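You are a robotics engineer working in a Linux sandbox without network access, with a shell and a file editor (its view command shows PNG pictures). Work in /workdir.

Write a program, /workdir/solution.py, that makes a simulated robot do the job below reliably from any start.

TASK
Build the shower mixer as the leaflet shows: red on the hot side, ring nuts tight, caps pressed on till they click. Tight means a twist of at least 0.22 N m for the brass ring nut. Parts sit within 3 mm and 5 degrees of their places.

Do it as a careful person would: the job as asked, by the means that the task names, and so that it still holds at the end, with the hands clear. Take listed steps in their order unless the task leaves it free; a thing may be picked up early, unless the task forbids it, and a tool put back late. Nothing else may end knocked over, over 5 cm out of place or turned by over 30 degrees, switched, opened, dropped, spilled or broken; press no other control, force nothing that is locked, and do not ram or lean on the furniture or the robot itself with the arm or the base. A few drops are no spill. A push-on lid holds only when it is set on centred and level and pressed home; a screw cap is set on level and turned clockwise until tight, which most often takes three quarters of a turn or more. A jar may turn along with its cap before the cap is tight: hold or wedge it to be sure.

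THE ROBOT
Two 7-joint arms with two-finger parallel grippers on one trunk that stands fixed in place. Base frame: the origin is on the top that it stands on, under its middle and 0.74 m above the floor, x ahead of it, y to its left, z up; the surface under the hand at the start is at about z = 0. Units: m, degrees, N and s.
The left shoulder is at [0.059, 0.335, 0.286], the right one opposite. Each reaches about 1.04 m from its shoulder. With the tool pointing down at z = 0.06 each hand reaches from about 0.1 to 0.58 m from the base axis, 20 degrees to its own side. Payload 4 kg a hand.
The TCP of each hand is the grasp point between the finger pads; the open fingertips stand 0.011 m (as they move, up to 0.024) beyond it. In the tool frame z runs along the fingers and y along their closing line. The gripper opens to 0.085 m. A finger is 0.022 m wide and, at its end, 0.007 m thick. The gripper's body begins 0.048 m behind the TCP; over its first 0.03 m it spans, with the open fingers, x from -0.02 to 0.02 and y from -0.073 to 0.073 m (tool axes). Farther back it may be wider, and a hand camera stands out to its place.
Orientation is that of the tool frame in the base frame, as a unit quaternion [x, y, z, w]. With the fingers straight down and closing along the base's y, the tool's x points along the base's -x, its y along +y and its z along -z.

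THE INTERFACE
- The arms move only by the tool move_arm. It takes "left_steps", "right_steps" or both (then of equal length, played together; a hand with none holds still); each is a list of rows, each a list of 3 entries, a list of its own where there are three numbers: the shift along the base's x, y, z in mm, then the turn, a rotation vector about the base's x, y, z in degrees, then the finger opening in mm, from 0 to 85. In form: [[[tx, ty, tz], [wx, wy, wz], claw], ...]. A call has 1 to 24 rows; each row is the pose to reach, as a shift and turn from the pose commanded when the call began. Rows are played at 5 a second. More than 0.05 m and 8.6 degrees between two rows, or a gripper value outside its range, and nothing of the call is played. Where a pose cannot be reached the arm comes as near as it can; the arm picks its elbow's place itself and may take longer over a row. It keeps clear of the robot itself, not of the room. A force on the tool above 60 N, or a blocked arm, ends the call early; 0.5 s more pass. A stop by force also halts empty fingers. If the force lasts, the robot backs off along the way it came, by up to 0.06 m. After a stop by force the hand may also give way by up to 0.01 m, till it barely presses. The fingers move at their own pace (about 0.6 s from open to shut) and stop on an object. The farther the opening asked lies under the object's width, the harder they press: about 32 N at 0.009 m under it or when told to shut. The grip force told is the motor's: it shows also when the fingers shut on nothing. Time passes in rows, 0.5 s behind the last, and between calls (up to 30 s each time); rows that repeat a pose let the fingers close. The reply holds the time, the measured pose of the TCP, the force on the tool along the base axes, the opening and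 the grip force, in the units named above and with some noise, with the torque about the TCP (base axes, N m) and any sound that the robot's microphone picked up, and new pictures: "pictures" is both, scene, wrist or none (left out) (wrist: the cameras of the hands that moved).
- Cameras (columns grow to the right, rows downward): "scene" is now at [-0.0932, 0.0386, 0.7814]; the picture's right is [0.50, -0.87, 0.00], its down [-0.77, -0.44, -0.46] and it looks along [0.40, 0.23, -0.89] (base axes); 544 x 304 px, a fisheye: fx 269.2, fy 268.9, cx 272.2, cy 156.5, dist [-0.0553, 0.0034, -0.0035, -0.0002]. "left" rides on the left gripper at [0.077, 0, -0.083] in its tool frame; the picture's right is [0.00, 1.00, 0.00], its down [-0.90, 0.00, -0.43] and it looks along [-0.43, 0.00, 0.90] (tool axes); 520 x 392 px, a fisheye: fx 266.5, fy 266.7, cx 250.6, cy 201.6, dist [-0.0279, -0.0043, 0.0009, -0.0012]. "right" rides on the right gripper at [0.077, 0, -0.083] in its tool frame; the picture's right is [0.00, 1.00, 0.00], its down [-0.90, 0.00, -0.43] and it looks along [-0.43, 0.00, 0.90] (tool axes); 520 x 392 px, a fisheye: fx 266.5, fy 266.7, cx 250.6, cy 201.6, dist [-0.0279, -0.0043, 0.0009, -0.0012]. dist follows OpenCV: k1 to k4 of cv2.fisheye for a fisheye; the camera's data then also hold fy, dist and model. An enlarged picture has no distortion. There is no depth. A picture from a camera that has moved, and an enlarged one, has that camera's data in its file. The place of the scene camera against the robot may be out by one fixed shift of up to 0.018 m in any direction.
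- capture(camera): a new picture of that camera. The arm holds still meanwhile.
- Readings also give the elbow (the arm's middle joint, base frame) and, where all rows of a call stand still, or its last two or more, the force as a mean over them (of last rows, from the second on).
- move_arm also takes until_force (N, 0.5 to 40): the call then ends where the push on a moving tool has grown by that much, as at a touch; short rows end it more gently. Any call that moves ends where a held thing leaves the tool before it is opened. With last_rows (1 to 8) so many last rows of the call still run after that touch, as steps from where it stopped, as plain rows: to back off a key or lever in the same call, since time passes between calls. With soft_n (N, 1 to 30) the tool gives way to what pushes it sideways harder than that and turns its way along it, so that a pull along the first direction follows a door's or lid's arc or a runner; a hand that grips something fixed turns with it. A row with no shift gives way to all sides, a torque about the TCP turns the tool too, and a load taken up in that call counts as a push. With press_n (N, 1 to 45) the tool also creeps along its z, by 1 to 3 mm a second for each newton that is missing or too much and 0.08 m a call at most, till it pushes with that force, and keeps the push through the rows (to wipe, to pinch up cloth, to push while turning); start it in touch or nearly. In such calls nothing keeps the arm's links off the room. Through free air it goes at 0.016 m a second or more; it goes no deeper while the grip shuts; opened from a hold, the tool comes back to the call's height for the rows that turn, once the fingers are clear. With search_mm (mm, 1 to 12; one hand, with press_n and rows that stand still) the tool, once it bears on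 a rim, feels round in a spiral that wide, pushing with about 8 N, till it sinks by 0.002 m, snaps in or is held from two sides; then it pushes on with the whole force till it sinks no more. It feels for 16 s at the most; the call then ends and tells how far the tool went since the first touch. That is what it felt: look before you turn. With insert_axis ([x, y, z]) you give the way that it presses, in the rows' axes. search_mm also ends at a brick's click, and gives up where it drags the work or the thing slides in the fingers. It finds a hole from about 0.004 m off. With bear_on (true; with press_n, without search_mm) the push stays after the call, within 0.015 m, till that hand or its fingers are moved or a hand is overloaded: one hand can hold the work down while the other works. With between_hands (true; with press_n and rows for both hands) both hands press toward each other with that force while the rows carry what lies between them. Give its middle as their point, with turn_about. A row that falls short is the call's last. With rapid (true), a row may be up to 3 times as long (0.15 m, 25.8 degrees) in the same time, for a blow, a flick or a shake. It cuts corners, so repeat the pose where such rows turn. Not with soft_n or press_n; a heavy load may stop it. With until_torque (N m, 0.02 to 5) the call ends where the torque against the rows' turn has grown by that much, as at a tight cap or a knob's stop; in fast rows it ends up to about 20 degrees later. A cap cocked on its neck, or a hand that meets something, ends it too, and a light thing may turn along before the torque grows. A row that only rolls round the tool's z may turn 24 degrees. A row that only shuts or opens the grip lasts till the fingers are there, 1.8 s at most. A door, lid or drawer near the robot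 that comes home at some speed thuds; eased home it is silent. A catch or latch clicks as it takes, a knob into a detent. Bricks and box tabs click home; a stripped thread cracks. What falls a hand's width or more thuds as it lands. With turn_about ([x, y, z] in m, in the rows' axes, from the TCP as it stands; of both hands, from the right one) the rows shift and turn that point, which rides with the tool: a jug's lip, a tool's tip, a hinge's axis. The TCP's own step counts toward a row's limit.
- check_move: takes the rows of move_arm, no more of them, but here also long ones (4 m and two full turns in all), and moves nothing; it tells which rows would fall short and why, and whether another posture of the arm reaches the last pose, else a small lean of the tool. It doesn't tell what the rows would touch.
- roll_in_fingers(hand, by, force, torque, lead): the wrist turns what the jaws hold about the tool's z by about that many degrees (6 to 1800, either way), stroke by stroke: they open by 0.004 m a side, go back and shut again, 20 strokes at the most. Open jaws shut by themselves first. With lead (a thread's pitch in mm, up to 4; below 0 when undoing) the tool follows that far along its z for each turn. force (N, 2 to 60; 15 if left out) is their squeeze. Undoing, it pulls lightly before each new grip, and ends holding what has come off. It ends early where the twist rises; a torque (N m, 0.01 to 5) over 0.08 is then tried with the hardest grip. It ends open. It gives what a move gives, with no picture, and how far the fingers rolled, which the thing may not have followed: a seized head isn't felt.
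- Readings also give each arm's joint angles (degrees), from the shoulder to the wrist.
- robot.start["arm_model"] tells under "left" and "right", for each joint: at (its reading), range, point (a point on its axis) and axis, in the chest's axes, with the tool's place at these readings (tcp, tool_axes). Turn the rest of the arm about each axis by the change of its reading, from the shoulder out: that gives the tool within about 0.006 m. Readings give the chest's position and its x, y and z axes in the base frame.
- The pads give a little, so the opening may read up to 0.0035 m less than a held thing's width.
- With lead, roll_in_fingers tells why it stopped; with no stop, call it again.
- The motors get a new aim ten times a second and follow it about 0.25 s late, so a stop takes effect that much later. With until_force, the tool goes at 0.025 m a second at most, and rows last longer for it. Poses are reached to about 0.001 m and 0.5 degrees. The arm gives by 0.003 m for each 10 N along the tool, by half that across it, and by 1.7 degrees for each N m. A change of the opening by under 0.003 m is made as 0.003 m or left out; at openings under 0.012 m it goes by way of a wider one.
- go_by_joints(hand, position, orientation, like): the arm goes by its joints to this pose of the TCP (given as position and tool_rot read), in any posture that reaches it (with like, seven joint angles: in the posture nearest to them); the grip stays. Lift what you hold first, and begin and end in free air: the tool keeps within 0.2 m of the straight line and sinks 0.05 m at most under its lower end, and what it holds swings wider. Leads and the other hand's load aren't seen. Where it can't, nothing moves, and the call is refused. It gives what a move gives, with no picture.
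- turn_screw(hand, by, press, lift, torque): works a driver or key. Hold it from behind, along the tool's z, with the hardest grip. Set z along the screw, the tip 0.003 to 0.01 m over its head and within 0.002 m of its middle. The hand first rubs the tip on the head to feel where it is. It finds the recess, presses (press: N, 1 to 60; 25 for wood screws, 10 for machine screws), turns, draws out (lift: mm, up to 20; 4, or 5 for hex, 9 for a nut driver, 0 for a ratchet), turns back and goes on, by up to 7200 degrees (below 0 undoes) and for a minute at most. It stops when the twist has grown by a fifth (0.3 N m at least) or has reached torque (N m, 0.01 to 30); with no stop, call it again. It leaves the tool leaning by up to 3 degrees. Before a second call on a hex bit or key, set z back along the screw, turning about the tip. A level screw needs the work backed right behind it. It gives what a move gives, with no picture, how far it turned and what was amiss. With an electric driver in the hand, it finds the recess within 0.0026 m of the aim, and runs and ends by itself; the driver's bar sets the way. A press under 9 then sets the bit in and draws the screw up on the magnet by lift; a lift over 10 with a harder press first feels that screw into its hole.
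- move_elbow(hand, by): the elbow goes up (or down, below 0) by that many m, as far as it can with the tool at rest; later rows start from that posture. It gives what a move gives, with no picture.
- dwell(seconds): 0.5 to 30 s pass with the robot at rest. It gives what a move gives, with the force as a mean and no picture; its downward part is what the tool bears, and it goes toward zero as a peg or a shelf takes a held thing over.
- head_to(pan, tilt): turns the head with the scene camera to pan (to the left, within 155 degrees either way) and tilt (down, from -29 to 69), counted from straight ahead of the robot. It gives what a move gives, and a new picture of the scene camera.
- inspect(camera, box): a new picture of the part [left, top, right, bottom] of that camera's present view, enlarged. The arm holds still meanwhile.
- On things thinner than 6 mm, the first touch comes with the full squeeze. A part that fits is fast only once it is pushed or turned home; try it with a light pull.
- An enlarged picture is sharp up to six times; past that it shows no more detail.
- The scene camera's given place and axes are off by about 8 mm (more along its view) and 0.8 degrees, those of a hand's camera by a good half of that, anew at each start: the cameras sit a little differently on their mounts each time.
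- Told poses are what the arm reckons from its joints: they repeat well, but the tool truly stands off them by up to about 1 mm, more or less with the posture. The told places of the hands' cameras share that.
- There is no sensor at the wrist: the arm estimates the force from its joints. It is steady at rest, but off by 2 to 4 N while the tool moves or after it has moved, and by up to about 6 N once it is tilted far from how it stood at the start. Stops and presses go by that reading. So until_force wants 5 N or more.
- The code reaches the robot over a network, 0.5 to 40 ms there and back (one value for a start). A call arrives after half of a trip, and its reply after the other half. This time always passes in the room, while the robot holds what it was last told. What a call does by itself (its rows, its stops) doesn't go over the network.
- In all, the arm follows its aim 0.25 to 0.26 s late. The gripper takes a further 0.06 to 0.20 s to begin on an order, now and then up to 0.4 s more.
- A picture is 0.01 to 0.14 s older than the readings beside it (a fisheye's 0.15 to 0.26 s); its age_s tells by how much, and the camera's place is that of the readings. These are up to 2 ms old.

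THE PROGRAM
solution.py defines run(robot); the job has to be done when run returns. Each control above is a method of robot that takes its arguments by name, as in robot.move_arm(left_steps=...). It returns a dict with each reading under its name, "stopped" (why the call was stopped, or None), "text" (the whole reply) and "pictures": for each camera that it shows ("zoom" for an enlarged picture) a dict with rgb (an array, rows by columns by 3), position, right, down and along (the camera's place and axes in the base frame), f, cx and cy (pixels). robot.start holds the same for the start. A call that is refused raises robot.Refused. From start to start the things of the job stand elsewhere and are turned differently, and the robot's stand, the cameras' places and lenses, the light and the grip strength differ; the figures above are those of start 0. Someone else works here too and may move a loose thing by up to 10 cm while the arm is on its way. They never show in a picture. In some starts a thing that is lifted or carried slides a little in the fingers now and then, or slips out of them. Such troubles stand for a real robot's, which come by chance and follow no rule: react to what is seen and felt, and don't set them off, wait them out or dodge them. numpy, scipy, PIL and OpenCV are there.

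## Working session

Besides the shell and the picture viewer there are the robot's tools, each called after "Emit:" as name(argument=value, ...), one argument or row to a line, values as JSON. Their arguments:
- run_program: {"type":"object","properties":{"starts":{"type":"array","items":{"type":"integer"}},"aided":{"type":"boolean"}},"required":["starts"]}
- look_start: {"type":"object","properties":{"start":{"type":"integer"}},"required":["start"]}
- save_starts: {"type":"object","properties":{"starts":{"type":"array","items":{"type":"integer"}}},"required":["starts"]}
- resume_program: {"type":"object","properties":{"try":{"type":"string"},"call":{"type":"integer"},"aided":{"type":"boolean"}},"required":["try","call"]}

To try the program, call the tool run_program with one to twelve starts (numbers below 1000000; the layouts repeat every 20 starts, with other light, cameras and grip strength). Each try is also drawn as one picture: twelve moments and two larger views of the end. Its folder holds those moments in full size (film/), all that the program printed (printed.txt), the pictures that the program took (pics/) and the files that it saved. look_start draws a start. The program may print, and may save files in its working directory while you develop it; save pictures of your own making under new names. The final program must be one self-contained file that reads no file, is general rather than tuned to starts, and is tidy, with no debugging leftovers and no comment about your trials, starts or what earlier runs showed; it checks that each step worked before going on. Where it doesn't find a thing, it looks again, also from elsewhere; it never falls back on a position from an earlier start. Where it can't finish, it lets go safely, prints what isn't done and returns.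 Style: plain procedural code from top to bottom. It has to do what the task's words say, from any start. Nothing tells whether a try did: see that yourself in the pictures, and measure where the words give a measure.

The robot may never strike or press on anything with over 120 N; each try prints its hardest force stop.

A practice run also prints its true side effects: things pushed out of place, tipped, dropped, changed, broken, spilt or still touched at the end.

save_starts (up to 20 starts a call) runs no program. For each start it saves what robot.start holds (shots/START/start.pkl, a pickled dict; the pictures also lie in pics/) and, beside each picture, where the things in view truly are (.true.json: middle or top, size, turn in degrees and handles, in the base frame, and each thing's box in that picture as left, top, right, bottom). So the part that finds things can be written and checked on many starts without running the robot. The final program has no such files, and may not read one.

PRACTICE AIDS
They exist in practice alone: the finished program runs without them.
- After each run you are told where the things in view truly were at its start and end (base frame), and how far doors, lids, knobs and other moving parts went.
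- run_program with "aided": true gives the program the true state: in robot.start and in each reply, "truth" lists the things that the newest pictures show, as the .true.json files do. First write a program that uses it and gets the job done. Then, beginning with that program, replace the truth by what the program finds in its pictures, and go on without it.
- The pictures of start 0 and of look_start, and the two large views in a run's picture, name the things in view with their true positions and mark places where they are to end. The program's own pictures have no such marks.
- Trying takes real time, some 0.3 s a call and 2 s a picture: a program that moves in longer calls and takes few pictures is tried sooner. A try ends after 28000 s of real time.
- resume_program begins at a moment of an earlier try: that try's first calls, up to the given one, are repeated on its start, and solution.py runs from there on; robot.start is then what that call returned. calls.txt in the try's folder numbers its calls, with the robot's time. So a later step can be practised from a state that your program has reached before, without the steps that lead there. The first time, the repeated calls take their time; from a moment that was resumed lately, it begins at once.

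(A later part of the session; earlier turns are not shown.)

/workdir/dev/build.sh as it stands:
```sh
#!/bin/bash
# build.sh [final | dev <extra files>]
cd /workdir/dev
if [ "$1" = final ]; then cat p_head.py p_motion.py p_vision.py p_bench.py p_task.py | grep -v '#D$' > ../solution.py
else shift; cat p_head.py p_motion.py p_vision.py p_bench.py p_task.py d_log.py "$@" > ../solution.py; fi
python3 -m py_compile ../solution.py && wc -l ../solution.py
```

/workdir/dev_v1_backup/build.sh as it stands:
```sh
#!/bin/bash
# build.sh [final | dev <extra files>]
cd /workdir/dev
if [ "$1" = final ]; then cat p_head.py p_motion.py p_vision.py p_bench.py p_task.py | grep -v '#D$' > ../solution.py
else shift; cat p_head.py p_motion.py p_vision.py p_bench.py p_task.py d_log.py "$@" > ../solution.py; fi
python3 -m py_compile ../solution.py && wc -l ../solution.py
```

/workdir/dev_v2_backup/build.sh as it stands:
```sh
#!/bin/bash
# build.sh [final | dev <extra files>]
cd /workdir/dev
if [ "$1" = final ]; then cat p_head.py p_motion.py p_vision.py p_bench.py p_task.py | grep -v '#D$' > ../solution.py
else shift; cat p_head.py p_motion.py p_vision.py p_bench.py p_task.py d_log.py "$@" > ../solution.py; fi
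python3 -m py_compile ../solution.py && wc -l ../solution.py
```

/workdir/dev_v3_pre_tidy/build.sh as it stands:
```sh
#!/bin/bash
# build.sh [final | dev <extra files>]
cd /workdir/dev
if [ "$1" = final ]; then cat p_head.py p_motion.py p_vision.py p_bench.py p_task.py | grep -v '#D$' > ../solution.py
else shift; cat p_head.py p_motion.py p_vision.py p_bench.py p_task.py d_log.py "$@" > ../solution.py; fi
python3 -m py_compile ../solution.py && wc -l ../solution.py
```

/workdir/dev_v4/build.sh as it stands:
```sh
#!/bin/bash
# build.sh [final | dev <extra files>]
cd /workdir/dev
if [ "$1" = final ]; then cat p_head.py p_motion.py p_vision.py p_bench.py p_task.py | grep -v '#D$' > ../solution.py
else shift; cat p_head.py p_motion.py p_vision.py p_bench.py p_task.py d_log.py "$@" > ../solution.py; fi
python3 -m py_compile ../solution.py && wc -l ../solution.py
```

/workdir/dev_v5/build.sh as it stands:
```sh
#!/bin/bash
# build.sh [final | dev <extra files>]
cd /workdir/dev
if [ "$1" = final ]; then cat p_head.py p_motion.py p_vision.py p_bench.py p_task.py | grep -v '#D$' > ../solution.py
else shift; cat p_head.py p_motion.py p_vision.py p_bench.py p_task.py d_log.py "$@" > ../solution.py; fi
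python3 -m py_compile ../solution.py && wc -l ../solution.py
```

Emit:
run_program(
  starts=[61,62,64,65,66,67,68,69,70,131],
)

```text
start 61: the program ran to its end; ended at 1003 s after 430 calls; force stops 0; side effects: none; picture: runs/039_start61/film.png
truly, at the start (base frame, m): red mixer cartridge middle [0.41, 0.361, 0.04], turned 6.0 degrees; white mixer cartridge middle [0.353, 0.317, 0.037], turned -96.0 degrees; blue mixer cartridge middle [0.364, 0.437, 0.044], turned -96.0 degrees; chrome cover plate middle [0.361, -0.156, 0.015], turned -87.0 degrees; chrome sleeve middle [0.285, -0.09, 0.011], turned -87.0 degrees; black fluted handle middle [0.217, -0.089, 0.015], turned -87.0 degrees; chrome sleeve middle [0.289, -0.16, 0.011], turned -87.0 degrees; black fluted handle middle [0.221, -0.169, 0.015], turned -87.0 degrees; brass ring nut middle [0.293, 0.451, 0.011], turned -96.0 degrees; brass ring nut middle [0.287, 0.384, 0.011], turned -96.0 degrees; brass ring nut middle [0.298, 0.322, 0.011], turned 160.0 degrees; red index cap middle [0.218, 0.356, 0.011], turned -96.0 degrees; blue index cap middle [0.225, 0.426, 0.011], turned -96.0 degrees; chrome diverter cap middle [0.256, -0.242, 0.016], turned -87.0 degrees; teal beach shorts middle [0.534, 0.541, 0.034], its own corners (two of the hem, then the upper outer ends) [[0.488, 0.551, 0.001], [0.497, 0.422, 0.001], [0.601, 0.423, 0.006], [0.627, 0.571, 0.002]], the middle of its top edge [0.554, 0.465, 0.001], 18% lying open; shower mixer leaflet middle [0.548, 0.129, 0.133], turned -89.0 degrees
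truly, at the end (base frame, m): red mixer cartridge middle [0.31, 0.195, 0.076], turned 179.0 degrees; white mixer cartridge middle [0.31, 0.12, 0.069], turned -141.0 degrees; blue mixer cartridge middle [0.311, 0.045, 0.076], turned -149.0 degrees; chrome cover plate middle [0.31, 0.12, 0.066], turned -90.0 degrees; chrome sleeve middle [0.31, 0.194, 0.078], turned -49.0 degrees; black fluted handle middle [0.31, 0.044, 0.097], turned -102.0 degrees; chrome sleeve middle [0.31, 0.045, 0.078], turned -87.0 degrees; black fluted handle middle [0.31, 0.195, 0.097], turned -95.0 degrees; brass ring nut middle [0.31, 0.195, 0.055], turned -87.0 degrees; brass ring nut middle [0.31, 0.12, 0.055], turned -147.0 degrees; brass ring nut middle [0.31, 0.045, 0.055], turned -85.0 degrees; red index cap middle [0.31, 0.195, 0.115], turned 130.0 degrees; blue index cap middle [0.311, 0.045, 0.115], turned 28.0 degrees; chrome diverter cap middle [0.31, 0.12, 0.099], turned -73.0 degrees; teal beach shorts middle [0.534, 0.541, 0.034], its own corners (two of the hem, then the upper outer ends) [[0.488, 0.551, 0.001], [0.497, 0.422, 0.001], [0.601, 0.423, 0.006], [0.627, 0.571, 0.002]], the middle of its top edge [0.554, 0.465, 0.001], 18% lying open; cartridge tray middle [0.289, 0.384, 0.006], turned -96.0 degrees
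The mixer is built.

start 62: the program ran to its end; ended at 1063 s after 448 calls; force stops 0; side effects: none; picture: runs/039_start62/film.png
truly, at the start (base frame, m): red mixer cartridge middle [0.35, 0.38, 0.044], turned -90.0 degrees; white mixer cartridge middle [0.405, 0.355, 0.033], turned 18.0 degrees; blue mixer cartridge middle [0.35, 0.44, 0.044], turned -90.0 degrees; chrome cover plate middle [0.35, -0.149, 0.015], turned -87.0 degrees; chrome sleeve middle [0.275, -0.082, 0.011], turned -87.0 degrees; black fluted handle middle [0.207, -0.08, 0.015], turned -87.0 degrees; chrome sleeve middle [0.278, -0.152, 0.011], turned -87.0 degrees; black fluted handle middle [0.211, -0.16, 0.015], turned -87.0 degrees; brass ring nut middle [0.278, 0.448, 0.011], turned -90.0 degrees; brass ring nut middle [0.278, 0.38, 0.011], turned -90.0 degrees; brass ring nut middle [0.278, 0.313, 0.011], turned -90.0 degrees; red index cap middle [0.212, 0.345, 0.011], turned -90.0 degrees; blue index cap middle [0.212, 0.415, 0.011], turned -90.0 degrees; chrome diverter cap middle [0.244, -0.234, 0.016], turned -87.0 degrees; teal beach shorts middle [0.534, 0.541, 0.034], its own corners (two of the hem, then the upper outer ends) [[0.488, 0.551, 0.001], [0.497, 0.422, 0.001], [0.601, 0.423, 0.006], [0.627, 0.571, 0.002]], the middle of its top edge [0.554, 0.465, 0.001], 18% lying open; shower mixer body middle [0.31, 0.12, 0.029], turned -90.0 degrees
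truly, at the end (base frame, m): red mixer cartridge middle [0.31, 0.195, 0.076], turned -74.0 degrees; white mixer cartridge middle [0.311, 0.12, 0.069], turned 172.0 degrees; blue mixer cartridge middle [0.311, 0.045, 0.076], turned -157.0 degrees; chrome cover plate middle [0.311, 0.119, 0.066], turned -89.0 degrees; chrome sleeve middle [0.31, 0.194, 0.078], turned -87.0 degrees; black fluted handle middle [0.31, 0.194, 0.097], turned -72.0 degrees; chrome sleeve middle [0.31, 0.045, 0.078], turned -43.0 degrees; black fluted handle middle [0.311, 0.045, 0.097], turned -102.0 degrees; brass ring nut middle [0.31, 0.195, 0.055], turned -102.0 degrees; brass ring nut middle [0.311, 0.045, 0.055], turned -150.0 degrees; brass ring nut middle [0.31, 0.12, 0.055], turned -142.0 degrees; red index cap middle [0.31, 0.195, 0.115], turned 155.0 degrees; blue index cap middle [0.311, 0.045, 0.115], turned 65.0 degrees; chrome diverter cap middle [0.311, 0.12, 0.099], turned -73.0 degrees; teal beach shorts middle [0.534, 0.541, 0.034], its own corners (two of the hem, then the upper outer ends) [[0.488, 0.551, 0.001], [0.497, 0.422, 0.001], [0.601, 0.423, 0.006], [0.627, 0.571, 0.002]], the middle of its top edge [0.554, 0.465, 0.001], 18% lying open; cartridge tray middle [0.28, 0.38, 0.006], turned -90.0 degrees
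The mixer is built.

start 64: the program ran to its end; ended at 968 s after 407 calls; force stops 0; side effects: none; picture: runs/039_start64/film.png
truly, at the start (base frame, m): red mixer cartridge middle [0.373, 0.402, 0.044], turned -94.0 degrees; white mixer cartridge middle [0.398, 0.254, 0.033], turned 148.0 degrees; blue mixer cartridge middle [0.377, 0.462, 0.044], turned -94.0 degrees; chrome cover plate middle [0.358, -0.156, 0.015], turned -83.0 degrees; chrome sleeve middle [0.278, -0.095, 0.011], turned -83.0 degrees; black fluted handle middle [0.21, -0.099, 0.015], turned -83.0 degrees; chrome sleeve middle [0.287, -0.165, 0.011], turned -83.0 degrees; black fluted handle middle [0.22, -0.178, 0.015], turned -83.0 degrees; brass ring nut middle [0.306, 0.474, 0.011], turned -94.0 degrees; brass ring nut middle [0.301, 0.407, 0.011], turned -94.0 degrees; brass ring nut middle [0.329, 0.334, 0.011], turned -6.0 degrees; red index cap middle [0.232, 0.377, 0.011], turned -94.0 degrees; blue index cap middle [0.237, 0.447, 0.011], turned -94.0 degrees; chrome diverter cap middle [0.259, -0.249, 0.016], turned -83.0 degrees; shower mixer leaflet middle [0.54, 0.099, 0.133], turned -90.0 degrees; shower mixer body middle [0.31, 0.12, 0.029], turned -90.0 degrees
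truly, at the end (base frame, m): red mixer cartridge middle [0.311, 0.195, 0.076], turned -177.0 degrees; white mixer cartridge middle [0.311, 0.12, 0.069], turned 155.0 degrees; blue mixer cartridge middle [0.311, 0.044, 0.076], turned 157.0 degrees; chrome cover plate middle [0.312, 0.119, 0.066], turned -90.0 degrees; chrome sleeve middle [0.311, 0.194, 0.078], turned -45.0 degrees; black fluted handle middle [0.311, 0.044, 0.097], turned -105.0 degrees; chrome sleeve middle [0.31, 0.045, 0.078], turned -91.0 degrees; black fluted handle middle [0.311, 0.195, 0.097], turned -91.0 degrees; brass ring nut middle [0.311, 0.12, 0.055], turned -93.0 degrees; brass ring nut middle [0.311, 0.195, 0.055], turned -108.0 degrees; brass ring nut middle [0.311, 0.045, 0.055], turned 22.0 degrees; red index cap middle [0.311, 0.195, 0.115], turned 95.0 degrees; blue index cap middle [0.311, 0.044, 0.115], turned 54.0 degrees; chrome diverter cap middle [0.311, 0.12, 0.099], turned -67.0 degrees; teal beach shorts middle [0.534, 0.54, 0.034], its own corners (two of the hem, then the upper outer ends) [[0.488, 0.551, 0.001], [0.497, 0.422, 0.001], [0.602, 0.422, 0.006], [0.627, 0.571, 0.002]], the middle of its top edge [0.554, 0.465, 0.001], 18% lying open; cartridge tray middle [0.303, 0.406, 0.006], turned -94.0 degrees
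The mixer is built.

start 65: the program ran to its end; ended at 994 s after 412 calls; force stops 0; side effects: none; picture: runs/039_start65/film.png
truly, at the start (base frame, m): red mixer cartridge middle [0.342, 0.402, 0.044], turned -92.0 degrees; white mixer cartridge middle [0.407, 0.296, 0.033], turned -104.0 degrees; blue mixer cartridge middle [0.344, 0.462, 0.044], turned -92.0 degrees; chrome cover plate middle [0.352, -0.159, 0.015], turned -94.0 degrees; chrome sleeve middle [0.284, -0.085, 0.011], turned -94.0 degrees; black fluted handle middle [0.217, -0.076, 0.015], turned -94.0 degrees; chrome sleeve middle [0.28, -0.155, 0.011], turned -94.0 degrees; black fluted handle middle [0.212, -0.155, 0.015], turned -94.0 degrees; brass ring nut middle [0.273, 0.472, 0.011], turned -92.0 degrees; brass ring nut middle [0.27, 0.405, 0.011], turned -92.0 degrees; brass ring nut middle [0.268, 0.337, 0.011], turned -92.0 degrees; red index cap middle [0.203, 0.372, 0.011], turned -92.0 degrees; blue index cap middle [0.206, 0.442, 0.011], turned -92.0 degrees; chrome diverter cap middle [0.237, -0.232, 0.016], turned -94.0 degrees; shower mixer leaflet middle [0.544, 0.126, 0.133], turned -89.0 degrees; shower mixer body middle [0.31, 0.12, 0.029], turned -90.0 degrees
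truly, at the end (base frame, m): red mixer cartridge middle [0.311, 0.195, 0.076], turned -167.0 degrees; white mixer cartridge middle [0.311, 0.12, 0.069], turned 11.0 degrees; blue mixer cartridge middle [0.311, 0.045, 0.076], turned -169.0 degrees; chrome cover plate middle [0.311, 0.119, 0.066], turned -89.0 degrees; chrome sleeve middle [0.311, 0.195, 0.078], turned -93.0 degrees; black fluted handle middle [0.311, 0.195, 0.097], turned -70.0 degrees; chrome sleeve middle [0.31, 0.045, 0.078], turned 94.0 degrees; black fluted handle middle [0.311, 0.045, 0.097], turned -109.0 degrees; brass ring nut middle [0.31, 0.195, 0.055], turned -91.0 degrees; brass ring nut middle [0.31, 0.045, 0.055], turned -113.0 degrees; brass ring nut middle [0.31, 0.12, 0.055], turned -120.0 degrees; red index cap middle [0.311, 0.195, 0.115], turned 104.0 degrees; blue index cap middle [0.311, 0.045, 0.115], turned 73.0 degrees; chrome diverter cap middle [0.311, 0.12, 0.099], turned -72.0 degrees; teal beach shorts middle [0.534, 0.54, 0.034], its own corners (two of the hem, then the upper outer ends) [[0.488, 0.551, 0.001], [0.497, 0.422, 0.001], [0.602, 0.422, 0.006], [0.627, 0.571, 0.002]], the middle of its top edge [0.554, 0.465, 0.001], 18% lying open; cartridge tray middle [0.272, 0.405, 0.006], turned -92.0 degrees
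The mixer is built.

start 66: the program ran to its end; ended at 995 s after 405 calls; force stops 0; side effects: none; picture: runs/039_start66/film.png
truly, at the start (base frame, m): red mixer cartridge middle [0.35, 0.48, 0.044], turned -90.0 degrees; white mixer cartridge middle [0.408, 0.384, 0.033], turned -105.0 degrees; blue mixer cartridge middle [0.35, 0.54, 0.044], turned -90.0 degrees; chrome cover plate middle [0.353, -0.061, 0.015], turned -84.0 degrees; chrome sleeve middle [0.286, 0.024, 0.011], turned 112.0 degrees; black fluted handle middle [0.207, 0.0, 0.015], turned -84.0 degrees; chrome sleeve middle [0.281, -0.068, 0.011], turned -84.0 degrees; black fluted handle middle [0.214, -0.079, 0.015], turned -84.0 degrees; brass ring nut middle [0.278, 0.547, 0.011], turned -90.0 degrees; brass ring nut middle [0.278, 0.48, 0.011], turned -90.0 degrees; brass ring nut middle [0.278, 0.412, 0.011], turned -90.0 degrees; red index cap middle [0.212, 0.445, 0.011], turned -90.0 degrees; blue index cap middle [0.212, 0.515, 0.011], turned -90.0 degrees; chrome diverter cap middle [0.251, -0.151, 0.016], turned -84.0 degrees; cartridge tray middle [0.28, 0.48, 0.006], turned -90.0 degrees; trim tray middle [0.283, -0.068, 0.006], turned -84.0 degrees
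truly, at the end (base frame, m): red mixer cartridge middle [0.311, 0.294, 0.076], turned -150.0 degrees; white mixer cartridge middle [0.311, 0.219, 0.069], turned 53.0 degrees; blue mixer cartridge middle [0.311, 0.144, 0.076], turned -172.0 degrees; chrome cover plate middle [0.312, 0.219, 0.066], turned -90.0 degrees; chrome sleeve middle [0.311, 0.144, 0.078], turned 29.0 degrees; black fluted handle middle [0.311, 0.144, 0.097], turned -70.0 degrees; chrome sleeve middle [0.311, 0.294, 0.078], turned -92.0 degrees; black fluted handle middle [0.311, 0.294, 0.097], turned -47.0 degrees; brass ring nut middle [0.311, 0.294, 0.055], turned 68.0 degrees; brass ring nut middle [0.311, 0.219, 0.055], turned -103.0 degrees; brass ring nut middle [0.311, 0.144, 0.055], turned -141.0 degrees; red index cap middle [0.311, 0.294, 0.115], turned 134.0 degrees; blue index cap middle [0.311, 0.144, 0.115], turned 48.0 degrees; chrome diverter cap middle [0.311, 0.219, 0.099], turned -74.0 degrees; cartridge tray middle [0.28, 0.48, 0.006], turned -90.0 degrees; teal beach shorts middle [0.534, 0.64, 0.034], its own corners (two of the hem, then the upper outer ends) [[0.489, 0.651, 0.001], [0.497, 0.522, 0.001], [0.602, 0.522, 0.006], [0.627, 0.671, 0.002]], the middle of its top edge [0.554, 0.565, 0.001], 18% lying open
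The mixer is built.

start 67: the program ran to its end; ended at 997 s after 399 calls; force stops 0; side effects: none; picture: runs/039_start67/film.png
truly, at the start (base frame, m): red mixer cartridge middle [0.35, 0.38, 0.044], turned -90.0 degrees; white mixer cartridge middle [0.403, 0.344, 0.033], turned -16.0 degrees; blue mixer cartridge middle [0.35, 0.44, 0.044], turned -90.0 degrees; chrome cover plate middle [0.345, -0.174, 0.015], turned -94.0 degrees; chrome sleeve middle [0.278, -0.099, 0.011], turned -94.0 degrees; black fluted handle middle [0.211, -0.089, 0.015], turned -94.0 degrees; chrome sleeve middle [0.273, -0.168, 0.011], turned -94.0 degrees; black fluted handle middle [0.205, -0.168, 0.015], turned -94.0 degrees; brass ring nut middle [0.278, 0.447, 0.011], turned -90.0 degrees; brass ring nut middle [0.278, 0.38, 0.011], turned -90.0 degrees; brass ring nut middle [0.278, 0.312, 0.011], turned -90.0 degrees; red index cap middle [0.212, 0.345, 0.011], turned -90.0 degrees; blue index cap middle [0.212, 0.415, 0.011], turned -90.0 degrees; chrome diverter cap middle [0.229, -0.245, 0.016], turned -94.0 degrees; teal beach shorts middle [0.534, 0.54, 0.034], its own corners (two of the hem, then the upper outer ends) [[0.488, 0.551, 0.001], [0.497, 0.422, 0.001], [0.602, 0.422, 0.006], [0.627, 0.571, 0.002]], the middle of its top edge [0.554, 0.465, 0.001], 18% lying open; shower mixer leaflet middle [0.553, 0.124, 0.133], turned -90.0 degrees
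truly, at the end (base frame, m): red mixer cartridge middle [0.311, 0.194, 0.076], turned -75.0 degrees; white mixer cartridge middle [0.311, 0.119, 0.069], turned 148.0 degrees; blue mixer cartridge middle [0.31, 0.044, 0.076], turned -157.0 degrees; chrome cover plate middle [0.312, 0.119, 0.066], turned -90.0 degrees; black fluted handle middle [0.311, 0.194, 0.097], turned -57.0 degrees; chrome sleeve middle [0.31, 0.044, 0.078], turned 93.0 degrees; black fluted handle middle [0.311, 0.044, 0.097], turned -117.0 degrees; brass ring nut middle [0.311, 0.195, 0.055], turned -89.0 degrees; brass ring nut middle [0.31, 0.045, 0.055], turned -148.0 degrees; brass ring nut middle [0.31, 0.12, 0.055], turned -144.0 degrees; red index cap middle [0.311, 0.194, 0.115], turned 38.0 degrees; blue index cap middle [0.31, 0.044, 0.115], turned 53.0 degrees; chrome diverter cap middle [0.311, 0.119, 0.099], turned -38.0 degrees; teal beach shorts middle [0.534, 0.54, 0.034], its own corners (two of the hem, then the upper outer ends) [[0.488, 0.551, 0.001], [0.497, 0.422, 0.001], [0.602, 0.422, 0.006], [0.627, 0.571, 0.002]], the middle of its top edge [0.554, 0.465, 0.001], 18% lying open; cartridge tray middle [0.28, 0.38, 0.006], turned -90.0 degrees
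The mixer is built.

start 68: the program ran to its end; ended at 1004 s after 387 calls; force stops 0; side effects: none; picture: runs/039_start68/film.png
truly, at the start (base frame, m): red mixer cartridge middle [0.409, 0.492, 0.04], turned -168.0 degrees; white mixer cartridge middle [0.41, 0.394, 0.033], turned 45.0 degrees; blue mixer cartridge middle [0.35, 0.54, 0.044], turned -90.0 degrees; chrome cover plate middle [0.357, -0.067, 0.015], turned -92.0 degrees; chrome sleeve middle [0.287, 0.032, 0.011], turned -115.0 degrees; black fluted handle middle [0.22, 0.014, 0.015], turned -92.0 degrees; chrome sleeve middle [0.285, -0.064, 0.011], turned -92.0 degrees; black fluted handle middle [0.217, -0.066, 0.015], turned -92.0 degrees; brass ring nut middle [0.278, 0.547, 0.011], turned -90.0 degrees; brass ring nut middle [0.278, 0.48, 0.011], turned -90.0 degrees; brass ring nut middle [0.307, 0.414, 0.011], turned -42.0 degrees; red index cap middle [0.212, 0.445, 0.011], turned -90.0 degrees; blue index cap middle [0.212, 0.515, 0.011], turned -90.0 degrees; chrome diverter cap middle [0.243, -0.142, 0.016], turned -92.0 degrees; shower mixer leaflet middle [0.547, 0.233, 0.133], turned -88.0 degrees; cartridge tray middle [0.28, 0.48, 0.006], turned -90.0 degrees
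truly, at the end (base frame, m): red mixer cartridge middle [0.31, 0.294, 0.076], turned 12.0 degrees; white mixer cartridge middle [0.31, 0.219, 0.069], turned -166.0 degrees; blue mixer cartridge middle [0.31, 0.144, 0.076], turned -173.0 degrees; chrome cover plate middle [0.31, 0.219, 0.066], turned -90.0 degrees; chrome sleeve middle [0.31, 0.144, 0.078], turned -26.0 degrees; black fluted handle middle [0.31, 0.144, 0.097], turned -85.0 degrees; chrome sleeve middle [0.31, 0.294, 0.078], turned -86.0 degrees; black fluted handle middle [0.311, 0.294, 0.097], turned -62.0 degrees; brass ring nut middle [0.31, 0.295, 0.055], turned 102.0 degrees; brass ring nut middle [0.31, 0.22, 0.055], turned 40.0 degrees; brass ring nut middle [0.31, 0.145, 0.055], turned -13.0 degrees; red index cap middle [0.31, 0.294, 0.115], turned 22.0 degrees; blue index cap middle [0.31, 0.144, 0.115], turned 26.0 degrees; chrome diverter cap middle [0.31, 0.219, 0.099], turned -77.0 degrees; cartridge tray middle [0.28, 0.48, 0.006], turned -90.0 degrees; teal beach shorts middle [0.534, 0.64, 0.034], its own corners (two of the hem, then the upper outer ends) [[0.489, 0.651, 0.001], [0.497, 0.522, 0.001], [0.602, 0.522, 0.006], [0.627, 0.671, 0.002]], the middle of its top edge [0.554, 0.565, 0.001], 18% lying open
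The mixer is built.

start 69: the program ran to its end; ended at 964 s after 392 calls; force stops 0; side effects: none; picture: runs/039_start69/film.png
truly, at the start (base frame, m): red mixer cartridge middle [0.402, 0.334, 0.04], turned 63.0 degrees; white mixer cartridge middle [0.35, 0.32, 0.037], turned -90.0 degrees; blue mixer cartridge middle [0.35, 0.44, 0.044], turned -90.0 degrees; chrome cover plate middle [0.355, -0.159, 0.015], turned -86.0 degrees; chrome sleeve middle [0.278, -0.094, 0.011], turned -86.0 degrees; black fluted handle middle [0.21, -0.093, 0.015], turned -86.0 degrees; chrome sleeve middle [0.283, -0.164, 0.011], turned -86.0 degrees; black fluted handle middle [0.215, -0.173, 0.015], turned -86.0 degrees; brass ring nut middle [0.278, 0.447, 0.011], turned -90.0 degrees; brass ring nut middle [0.278, 0.38, 0.011], turned -90.0 degrees; brass ring nut middle [0.278, 0.312, 0.011], turned -90.0 degrees; red index cap middle [0.212, 0.345, 0.011], turned -90.0 degrees; blue index cap middle [0.212, 0.415, 0.011], turned -90.0 degrees; chrome diverter cap middle [0.251, -0.246, 0.016], turned -86.0 degrees; shower mixer leaflet middle [0.552, 0.097, 0.133], turned -91.0 degrees; shower mixer body middle [0.31, 0.12, 0.029], turned -90.0 degrees
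truly, at the end (base frame, m): red mixer cartridge middle [0.31, 0.195, 0.076], turned -176.0 degrees; white mixer cartridge middle [0.31, 0.12, 0.069], turned -135.0 degrees; blue mixer cartridge middle [0.31, 0.044, 0.076], turned -157.0 degrees; chrome cover plate middle [0.311, 0.12, 0.066], turned -90.0 degrees; chrome sleeve middle [0.31, 0.195, 0.078], turned -86.0 degrees; black fluted handle middle [0.31, 0.195, 0.097], turned -72.0 degrees; chrome sleeve middle [0.31, 0.044, 0.078], turned 94.0 degrees; black fluted handle middle [0.311, 0.045, 0.097], turned -116.0 degrees; brass ring nut middle [0.31, 0.195, 0.055], turned -88.0 degrees; brass ring nut middle [0.31, 0.045, 0.055], turned -149.0 degrees; brass ring nut middle [0.31, 0.12, 0.055], turned -142.0 degrees; red index cap middle [0.31, 0.195, 0.115], turned 151.0 degrees; blue index cap middle [0.31, 0.044, 0.115], turned 38.0 degrees; chrome diverter cap middle [0.31, 0.12, 0.099], turned -73.0 degrees; teal beach shorts middle [0.534, 0.54, 0.034], its own corners (two of the hem, then the upper outer ends) [[0.488, 0.551, 0.001], [0.497, 0.422, 0.001], [0.602, 0.422, 0.006], [0.627, 0.571, 0.002]], the middle of its top edge [0.554, 0.465, 0.001], 18% lying open; cartridge tray middle [0.28, 0.38, 0.006], turned -90.0 degrees
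The mixer is built.

start 70: the program ran to its end; ended at 1000 s after 407 calls; force stops 0; side effects: none; picture: runs/039_start70/film.png
truly, at the start (base frame, m): red mixer cartridge middle [0.41, 0.245, 0.04], turned -178.0 degrees; white mixer cartridge middle [0.35, 0.32, 0.037], turned -90.0 degrees; blue mixer cartridge middle [0.35, 0.44, 0.044], turned -90.0 degrees; chrome cover plate middle [0.35, -0.165, 0.015], turned -95.0 degrees; chrome sleeve middle [0.284, -0.089, 0.011], turned -95.0 degrees; black fluted handle middle [0.217, -0.079, 0.015], turned -95.0 degrees; chrome sleeve middle [0.278, -0.159, 0.011], turned -95.0 degrees; black fluted handle middle [0.21, -0.158, 0.015], turned -95.0 degrees; brass ring nut middle [0.278, 0.447, 0.011], turned -90.0 degrees; brass ring nut middle [0.278, 0.38, 0.011], turned -90.0 degrees; brass ring nut middle [0.278, 0.312, 0.011], turned -90.0 degrees; red index cap middle [0.212, 0.345, 0.011], turned -90.0 degrees; blue index cap middle [0.212, 0.415, 0.011], turned -90.0 degrees; chrome diverter cap middle [0.234, -0.236, 0.016], turned -95.0 degrees; shower mixer leaflet middle [0.554, 0.123, 0.133], turned -89.0 degrees; shower mixer body middle [0.31, 0.12, 0.029], turned -90.0 degrees
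truly, at the end (base frame, m): red mixer cartridge middle [0.311, 0.194, 0.076], turned -43.0 degrees; white mixer cartridge middle [0.31, 0.119, 0.069], turned -135.0 degrees; blue mixer cartridge middle [0.311, 0.044, 0.076], turned -157.0 degrees; chrome cover plate middle [0.311, 0.12, 0.066], turned -90.0 degrees; chrome sleeve middle [0.31, 0.195, 0.078], turned -87.0 degrees; black fluted handle middle [0.31, 0.194, 0.097], turned -31.0 degrees; chrome sleeve middle [0.311, 0.045, 0.078], turned 93.0 degrees; black fluted handle middle [0.311, 0.044, 0.098], turned -118.0 degrees; brass ring nut middle [0.31, 0.195, 0.055], turned -90.0 degrees; brass ring nut middle [0.31, 0.045, 0.055], turned -144.0 degrees; brass ring nut middle [0.31, 0.12, 0.055], turned -145.0 degrees; red index cap middle [0.311, 0.194, 0.115], turned 151.0 degrees; blue index cap middle [0.311, 0.044, 0.115], turned 37.0 degrees; chrome diverter cap middle [0.31, 0.119, 0.099], turned -73.0 degrees; teal beach shorts middle [0.534, 0.54, 0.034], its own corners (two of the hem, then the upper outer ends) [[0.488, 0.551, 0.001], [0.497, 0.422, 0.001], [0.602, 0.422, 0.006], [0.627, 0.571, 0.002]], the middle of its top edge [0.554, 0.465, 0.001], 18% lying open; cartridge tray middle [0.28, 0.38, 0.006], turned -90.0 degrees
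The mixer is built.

start 131: the program ran to its end; ended at 1252 s after 499 calls; force stops 0; side effects: none; picture: runs/039_start131/film.png
truly, at the start (base frame, m): red mixer cartridge middle [0.342, 0.299, 0.04], turned -46.0 degrees; white mixer cartridge middle [0.3, 0.37, 0.037], turned -90.0 degrees; blue mixer cartridge middle [0.3, 0.49, 0.044], turned -90.0 degrees; chrome cover plate middle [0.3, -0.12, 0.015], turned -90.0 degrees; chrome sleeve middle [0.351, 0.026, 0.007], turned 104.0 degrees; black fluted handle middle [0.16, -0.045, 0.015], turned -90.0 degrees; chrome sleeve middle [0.228, -0.12, 0.011], turned -90.0 degrees; black fluted handle middle [0.16, -0.125, 0.015], turned -90.0 degrees; brass ring nut middle [0.228, 0.497, 0.011], turned -90.0 degrees; brass ring nut middle [0.228, 0.43, 0.011], turned -90.0 degrees; brass ring nut middle [0.228, 0.362, 0.011], turned -90.0 degrees; red index cap middle [0.162, 0.395, 0.011], turned -90.0 degrees; blue index cap middle [0.162, 0.465, 0.011], turned -90.0 degrees; chrome diverter cap middle [0.19, -0.2, 0.016], turned -90.0 degrees; teal beach shorts middle [0.484, 0.591, 0.034], its own corners (two of the hem, then the upper outer ends) [[0.439, 0.601, 0.001], [0.447, 0.472, 0.001], [0.552, 0.472, 0.006], [0.577, 0.621, 0.002]], the middle of its top edge [0.504, 0.515, 0.001], 18% lying open; shower mixer leaflet middle [0.49, 0.188, 0.133], turned -88.0 degrees
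truly, at the end (base frame, m): red mixer cartridge middle [0.261, 0.244, 0.076], turned 120.0 degrees; white mixer cartridge middle [0.261, 0.169, 0.069], turned 100.0 degrees; blue mixer cartridge middle [0.261, 0.094, 0.076], turned -173.0 degrees; chrome cover plate middle [0.261, 0.17, 0.066], turned -90.0 degrees; chrome sleeve middle [0.261, 0.094, 0.078], turned 42.0 degrees; black fluted handle middle [0.26, 0.244, 0.097], turned -46.0 degrees; chrome sleeve middle [0.261, 0.244, 0.078], turned 112.0 degrees; black fluted handle middle [0.261, 0.095, 0.097], turned 169.0 degrees; brass ring nut middle [0.26, 0.245, 0.055], turned -141.0 degrees; brass ring nut middle [0.26, 0.17, 0.055], turned -100.0 degrees; brass ring nut middle [0.26, 0.095, 0.055], turned -108.0 degrees; red index cap middle [0.261, 0.244, 0.115], turned -31.0 degrees; blue index cap middle [0.261, 0.094, 0.115], turned -12.0 degrees; chrome diverter cap middle [0.261, 0.169, 0.099], turned 82.0 degrees; teal beach shorts middle [0.484, 0.591, 0.034], its own corners (two of the hem, then the upper outer ends) [[0.439, 0.601, 0.001], [0.447, 0.472, 0.001], [0.552, 0.472, 0.006], [0.577, 0.621, 0.002]], the middle of its top edge [0.504, 0.515, 0.001], 18% lying open; cartridge tray middle [0.23, 0.43, 0.006], turned -90.0 degrees
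The mixer is built.
```

```bash
cd /workdir; python3 dev/an.py 039 | cut -c1-260 | head -90
```

```text
== 039_start131
s0 v14 62 move l t166.4 p[340.6 297.8 155.3] hd52.5 ln5.5 rl-0.0 w4.8 g0.0 e0.70   >> stopped in row 5 (left hand): the held thing left the tool
s0 v15 # scan br.nut[228, 497, 4]1.32 br.nut[228, 429, 4]1.28 br.nu
s0 v16 # scan br.nut[228, 363, 4]1.13 pl.sleeve[350, 26, 0]1.12 re.
s0 v17 # scan pl.plate[299, -120, 12]1.30 pl.sleeve[228, -120, 4]1.
s0 v18 # check [-4.633 -2.428 16.83] [0.2831 0.2699 5.091e-05] 0.201
s0 v19 # check [3.979 2.768 12.54] [0.2375 0.4996 -7.769e-05] 0.1816
s0 v20 # check [4.452 -2.216 12.97] [0.5102 -0.1461 -0.0003701] 0.1876
s1 v27 # held short cartridge [0.2616 -0.895 1.948] [-0.137 -0.2136 0] 0.6833
s4 v41 # sight nut [224.9 426.9 3.488] [-3.976 -3.262 0.0008486] 0 0.01502
s4 v42 # scan br.nut[226, 485, 4]1.29 br.nut[228, 362, 4]1.28 bl.in
s8 v68 # scan bl.index [162, 465, 4]0.98 re.index [161, 395, 4]0.92
s8 v69 # scan pl.sleeve[350, 25, 0]1.11 bl.index [162, 465, 4]0.98 
s8 v70 # scan pl.sleeve[351, 25, 0]1.14 pl.handle[160, -45, 4]1.06 
== 039_start61
s5 v42 # scan br.nut[306, 419, 4]1.32 bl.index [225, 427, 4]1.02 re
s11 v74 # check [-1.058 -0.4418 2.044] [0.1005 0.1578 0] 0.8106
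s12 v79 # held index cap [-2.058 -0.1203 -0.684] [0.1879 -0.2545 0] 0.7261
== 039_start62
s0 v15 64 move l t176.0 p[349.4 379.3 162.6] hd-44.9 ln0.1 rl0.0 w4.4 g0.0 e0.70   >> stopped in row 5 (left hand): the held thing left the tool
s0 v16 # scan br.nut[280, 313, 4]1.30 br.nut[279, 448, 4]1.27 br.nu
s0 v17 # scan br.nut[277, 313, 4]1.12 br.nut[279, 448, 4]1.27 br.nu
s0 v18 # scan pl.plate[351, -148, 12]1.27 pl.sleeve[279, -152, 4]1.
s0 v19 # check [4.413 -2.005 8.04] [-0.2379 0.1857 7.57e-05] 0.1702
s0 v20 # check [3.044 0.967 4.754] [-0.3498 -0.0779 -9.213e-05] 0.166
s0 v21 # check [2.136 -0.9066 16.61] [-0.04099 -0.4631 -0.000145] 0.1686
s0 v24 # held long cartridge [0.07077 0.1848 0.635] [0.05442 0.7079 0] 0.6122
s10 v69 # scan bl.index [213, 416, 4]0.98 re.index [213, 345, 4]0.95
s10 v70 # scan bl.index [213, 416, 4]0.98 re.index [213, 345, 4]0.95
s10 v71 # scan pl.divert[246, -234, 4]0.87 pl.handle[211, -161, 4]0.
s11 v78 378 move l t962.6 p[302.9 192.7 139.9] hd24.5 ln25.5 rl-2.8 w18.4 g37.4 e0.70 {'press_n': 10 'search_mm': 3 'insert_axis': [0 0 -1]}  >> the left tool went since the first touch: [-0.002 0.001 -0.0002]
s13 v88 # held diverter cap [-0.1624 0.04534 -0.6785] [0.1393 -0.202 0] 0.6165
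== 039_start64
s6 v49 # held plate [-0.1888 -0.2683 2.248] [-0.06779 0.04908 0.04242] 0.7291
== 039_start65
s1 v20 # held short cartridge [0.2152 -0.371 2.481] [0.218 0.3125 0] 0.6671
s8 v58 # held sleeve [2.066 -0.8243 0.1988] [-0.1556 0.4959 0] 0.7556
s10 v66 # target [-2.628 0.1505 0.0162] 0.7233
== 039_start66
== 039_start67
s5 v42 # sight nut [310.3 44.46 53.24] [0.08831 -0.1759 0.6502] 0 0.5862
s13 v75 # held diverter cap [-1.562 -0.4194 2.942] [-0.1903 -3.166 0] 0.7598
== 039_start68
s3 v27 # held nut [2.035 0.4257 -0.2921] [-0.06021 0.1343 0] 0.7308
s5 v41 # sight nut [309.4 144.9 52.91] [0.2157 0.04828 0.4776] 0 0.5932
s7 v50 # held sleeve [0.06673 0.5883 -0.09424] [0.1704 0.2863 0] 0.5723
s8 v54 # held sleeve [-0.5219 0.3502 0.1034] [0.08098 0.09938 0] 0.5841
s13 v74 # held diverter cap [0.114 0.4884 -0.4329] [-0.1805 -0.4442 0] 0.6079
== 039_start69
== 039_start70
s0 v16 # held long cartridge [-0.03546 1.08 0.381] [-0.04154 0.7444 0] 0.615
s5 v42 # sight nut [309.8 43.45 53.14] [-0.1073 -0.2039 -0.0114] 0 0.5721
s9 v58 # sight handle [220.1 -76.87 4.067] [3.947 2.553 0.002112] 0 0.007044
s9 v59 # scan pl.handle[210, -159, 4]1.00 pl.handle[279, -104, 4]0.
s11 v70 352 move l t916.5 p[303.5 191.5 139.6] hd22.6 ln25.5 rl0.8 w18.8 g38.4 e0.70 {'press_n': 10 'search_mm': 3 'insert_axis': [0 0 -1]}  >> the left tool went since the first touch: [-0.001 -0.0005 0.0001]  stopped in row 10 (left hand): it sank and bears 
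```

View /workdir/runs/039_start67/film.png

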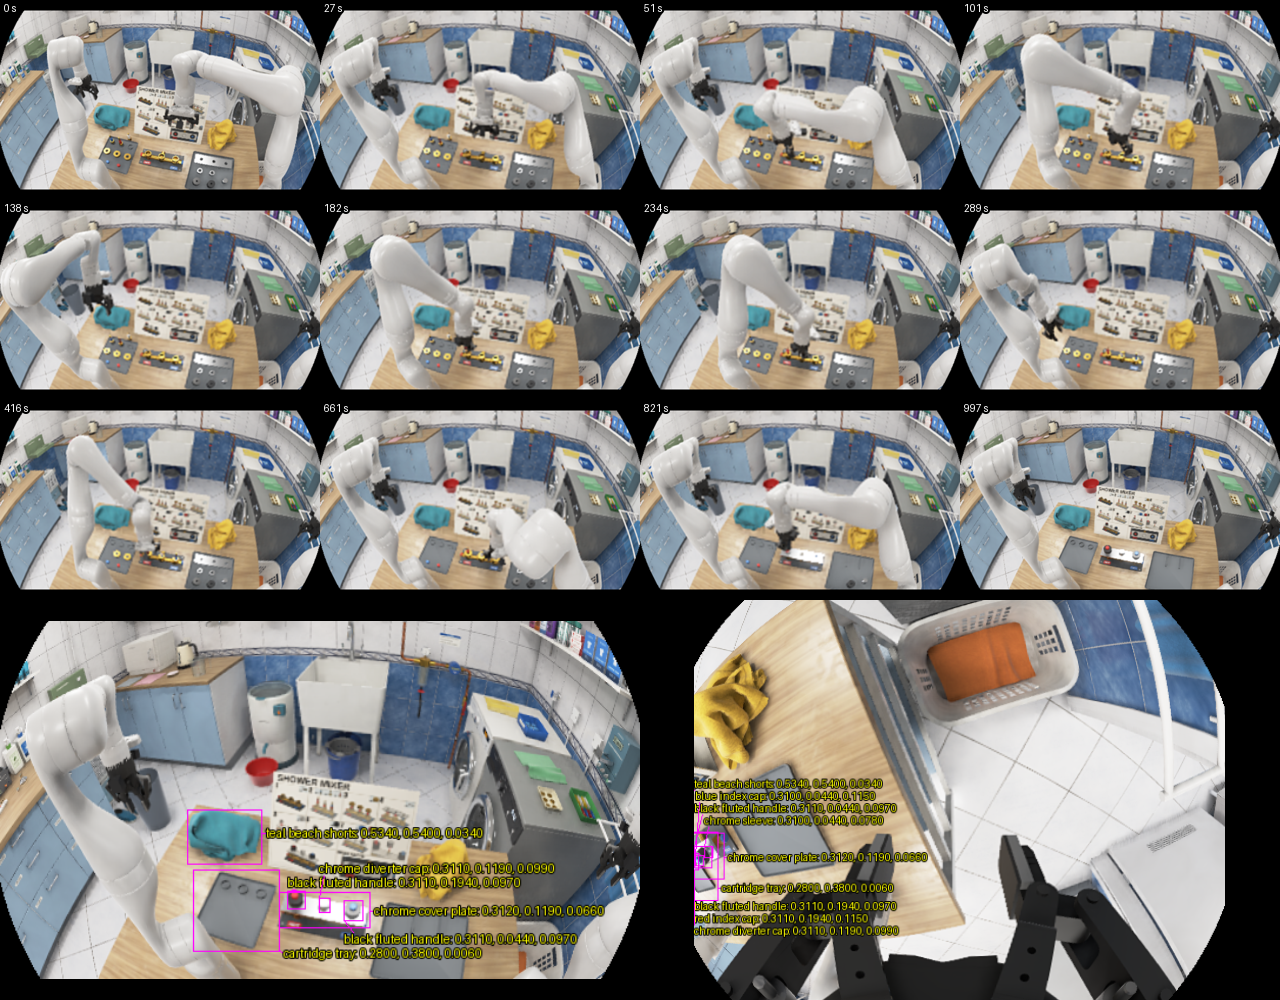

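```bash
cd /workdir; dev/build.sh final; cmp solution.py dev/final_v6.py && echo same; python3 -m pyflakes solution.py 2>&1 | head; grep -n "open(\|pickle\|truth\|print(" solution.py; grep -n "#" solution.py | cut -c1-140
```

```text
1526 ../solution.py
same
python3.13: No module named pyflakes
1519:        print(f"Stopping: {trouble}.")
1526:    print("Not done: " + ", ".join(undone) if undone else "The mixer is built.")
7:# ---------------------------------------------------------------- the robot (m, degrees)
15:DRAWN_IN = [-2, 0, 127, 0, 55]  # joints 2 to 6 with the hand held high and near the shoulder
16:CRUISE = 0.19  # the height at which the TCP travels
17:LEANS = range(0, 46, 5)  # how far from upright the tool may hold a standing part
19:# The lengths of a finger: half width, thickness, and where each begins and ends behind the tip.
22:# ---------------------------------------------------------------- the kit (sections in mm)
24:# Turned parts: the corners (radius, height) that show as edges, then those that close the section.
38:# The circles by which a part is spotted in an overview.
45:# Things with three openings in a row, and outlines that are rectangles: length, width, height.
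53:# For each part (m): the width gripped, the fingertips' height over its foot, and the height of its foot
54:# where it first comes to rest on the mixer and where it is home.
60:NUT_TORQUE, NUT_PITCH = 0.45, 1.6  # N m, mm
62:# The leaflet's steps: name, shape, colour, socket.
71:# What is known of the robot and the bench so far. A pose is (position, axes); a part's position is its foot.
79:# ---------------------------------------------------------------- moving
292:# ---------------------------------------------------------------- pictures
380:# ---------------------------------------------------------------- models of the parts
760:# ---------------------------------------------------------------- finding things
1005:# ---------------------------------------------------------------- choosing a grip
1139:# ---------------------------------------------------------------- fetching a part
1321:# ---------------------------------------------------------------- putting a part on
1494:# ---------------------------------------------------------------- the job
```

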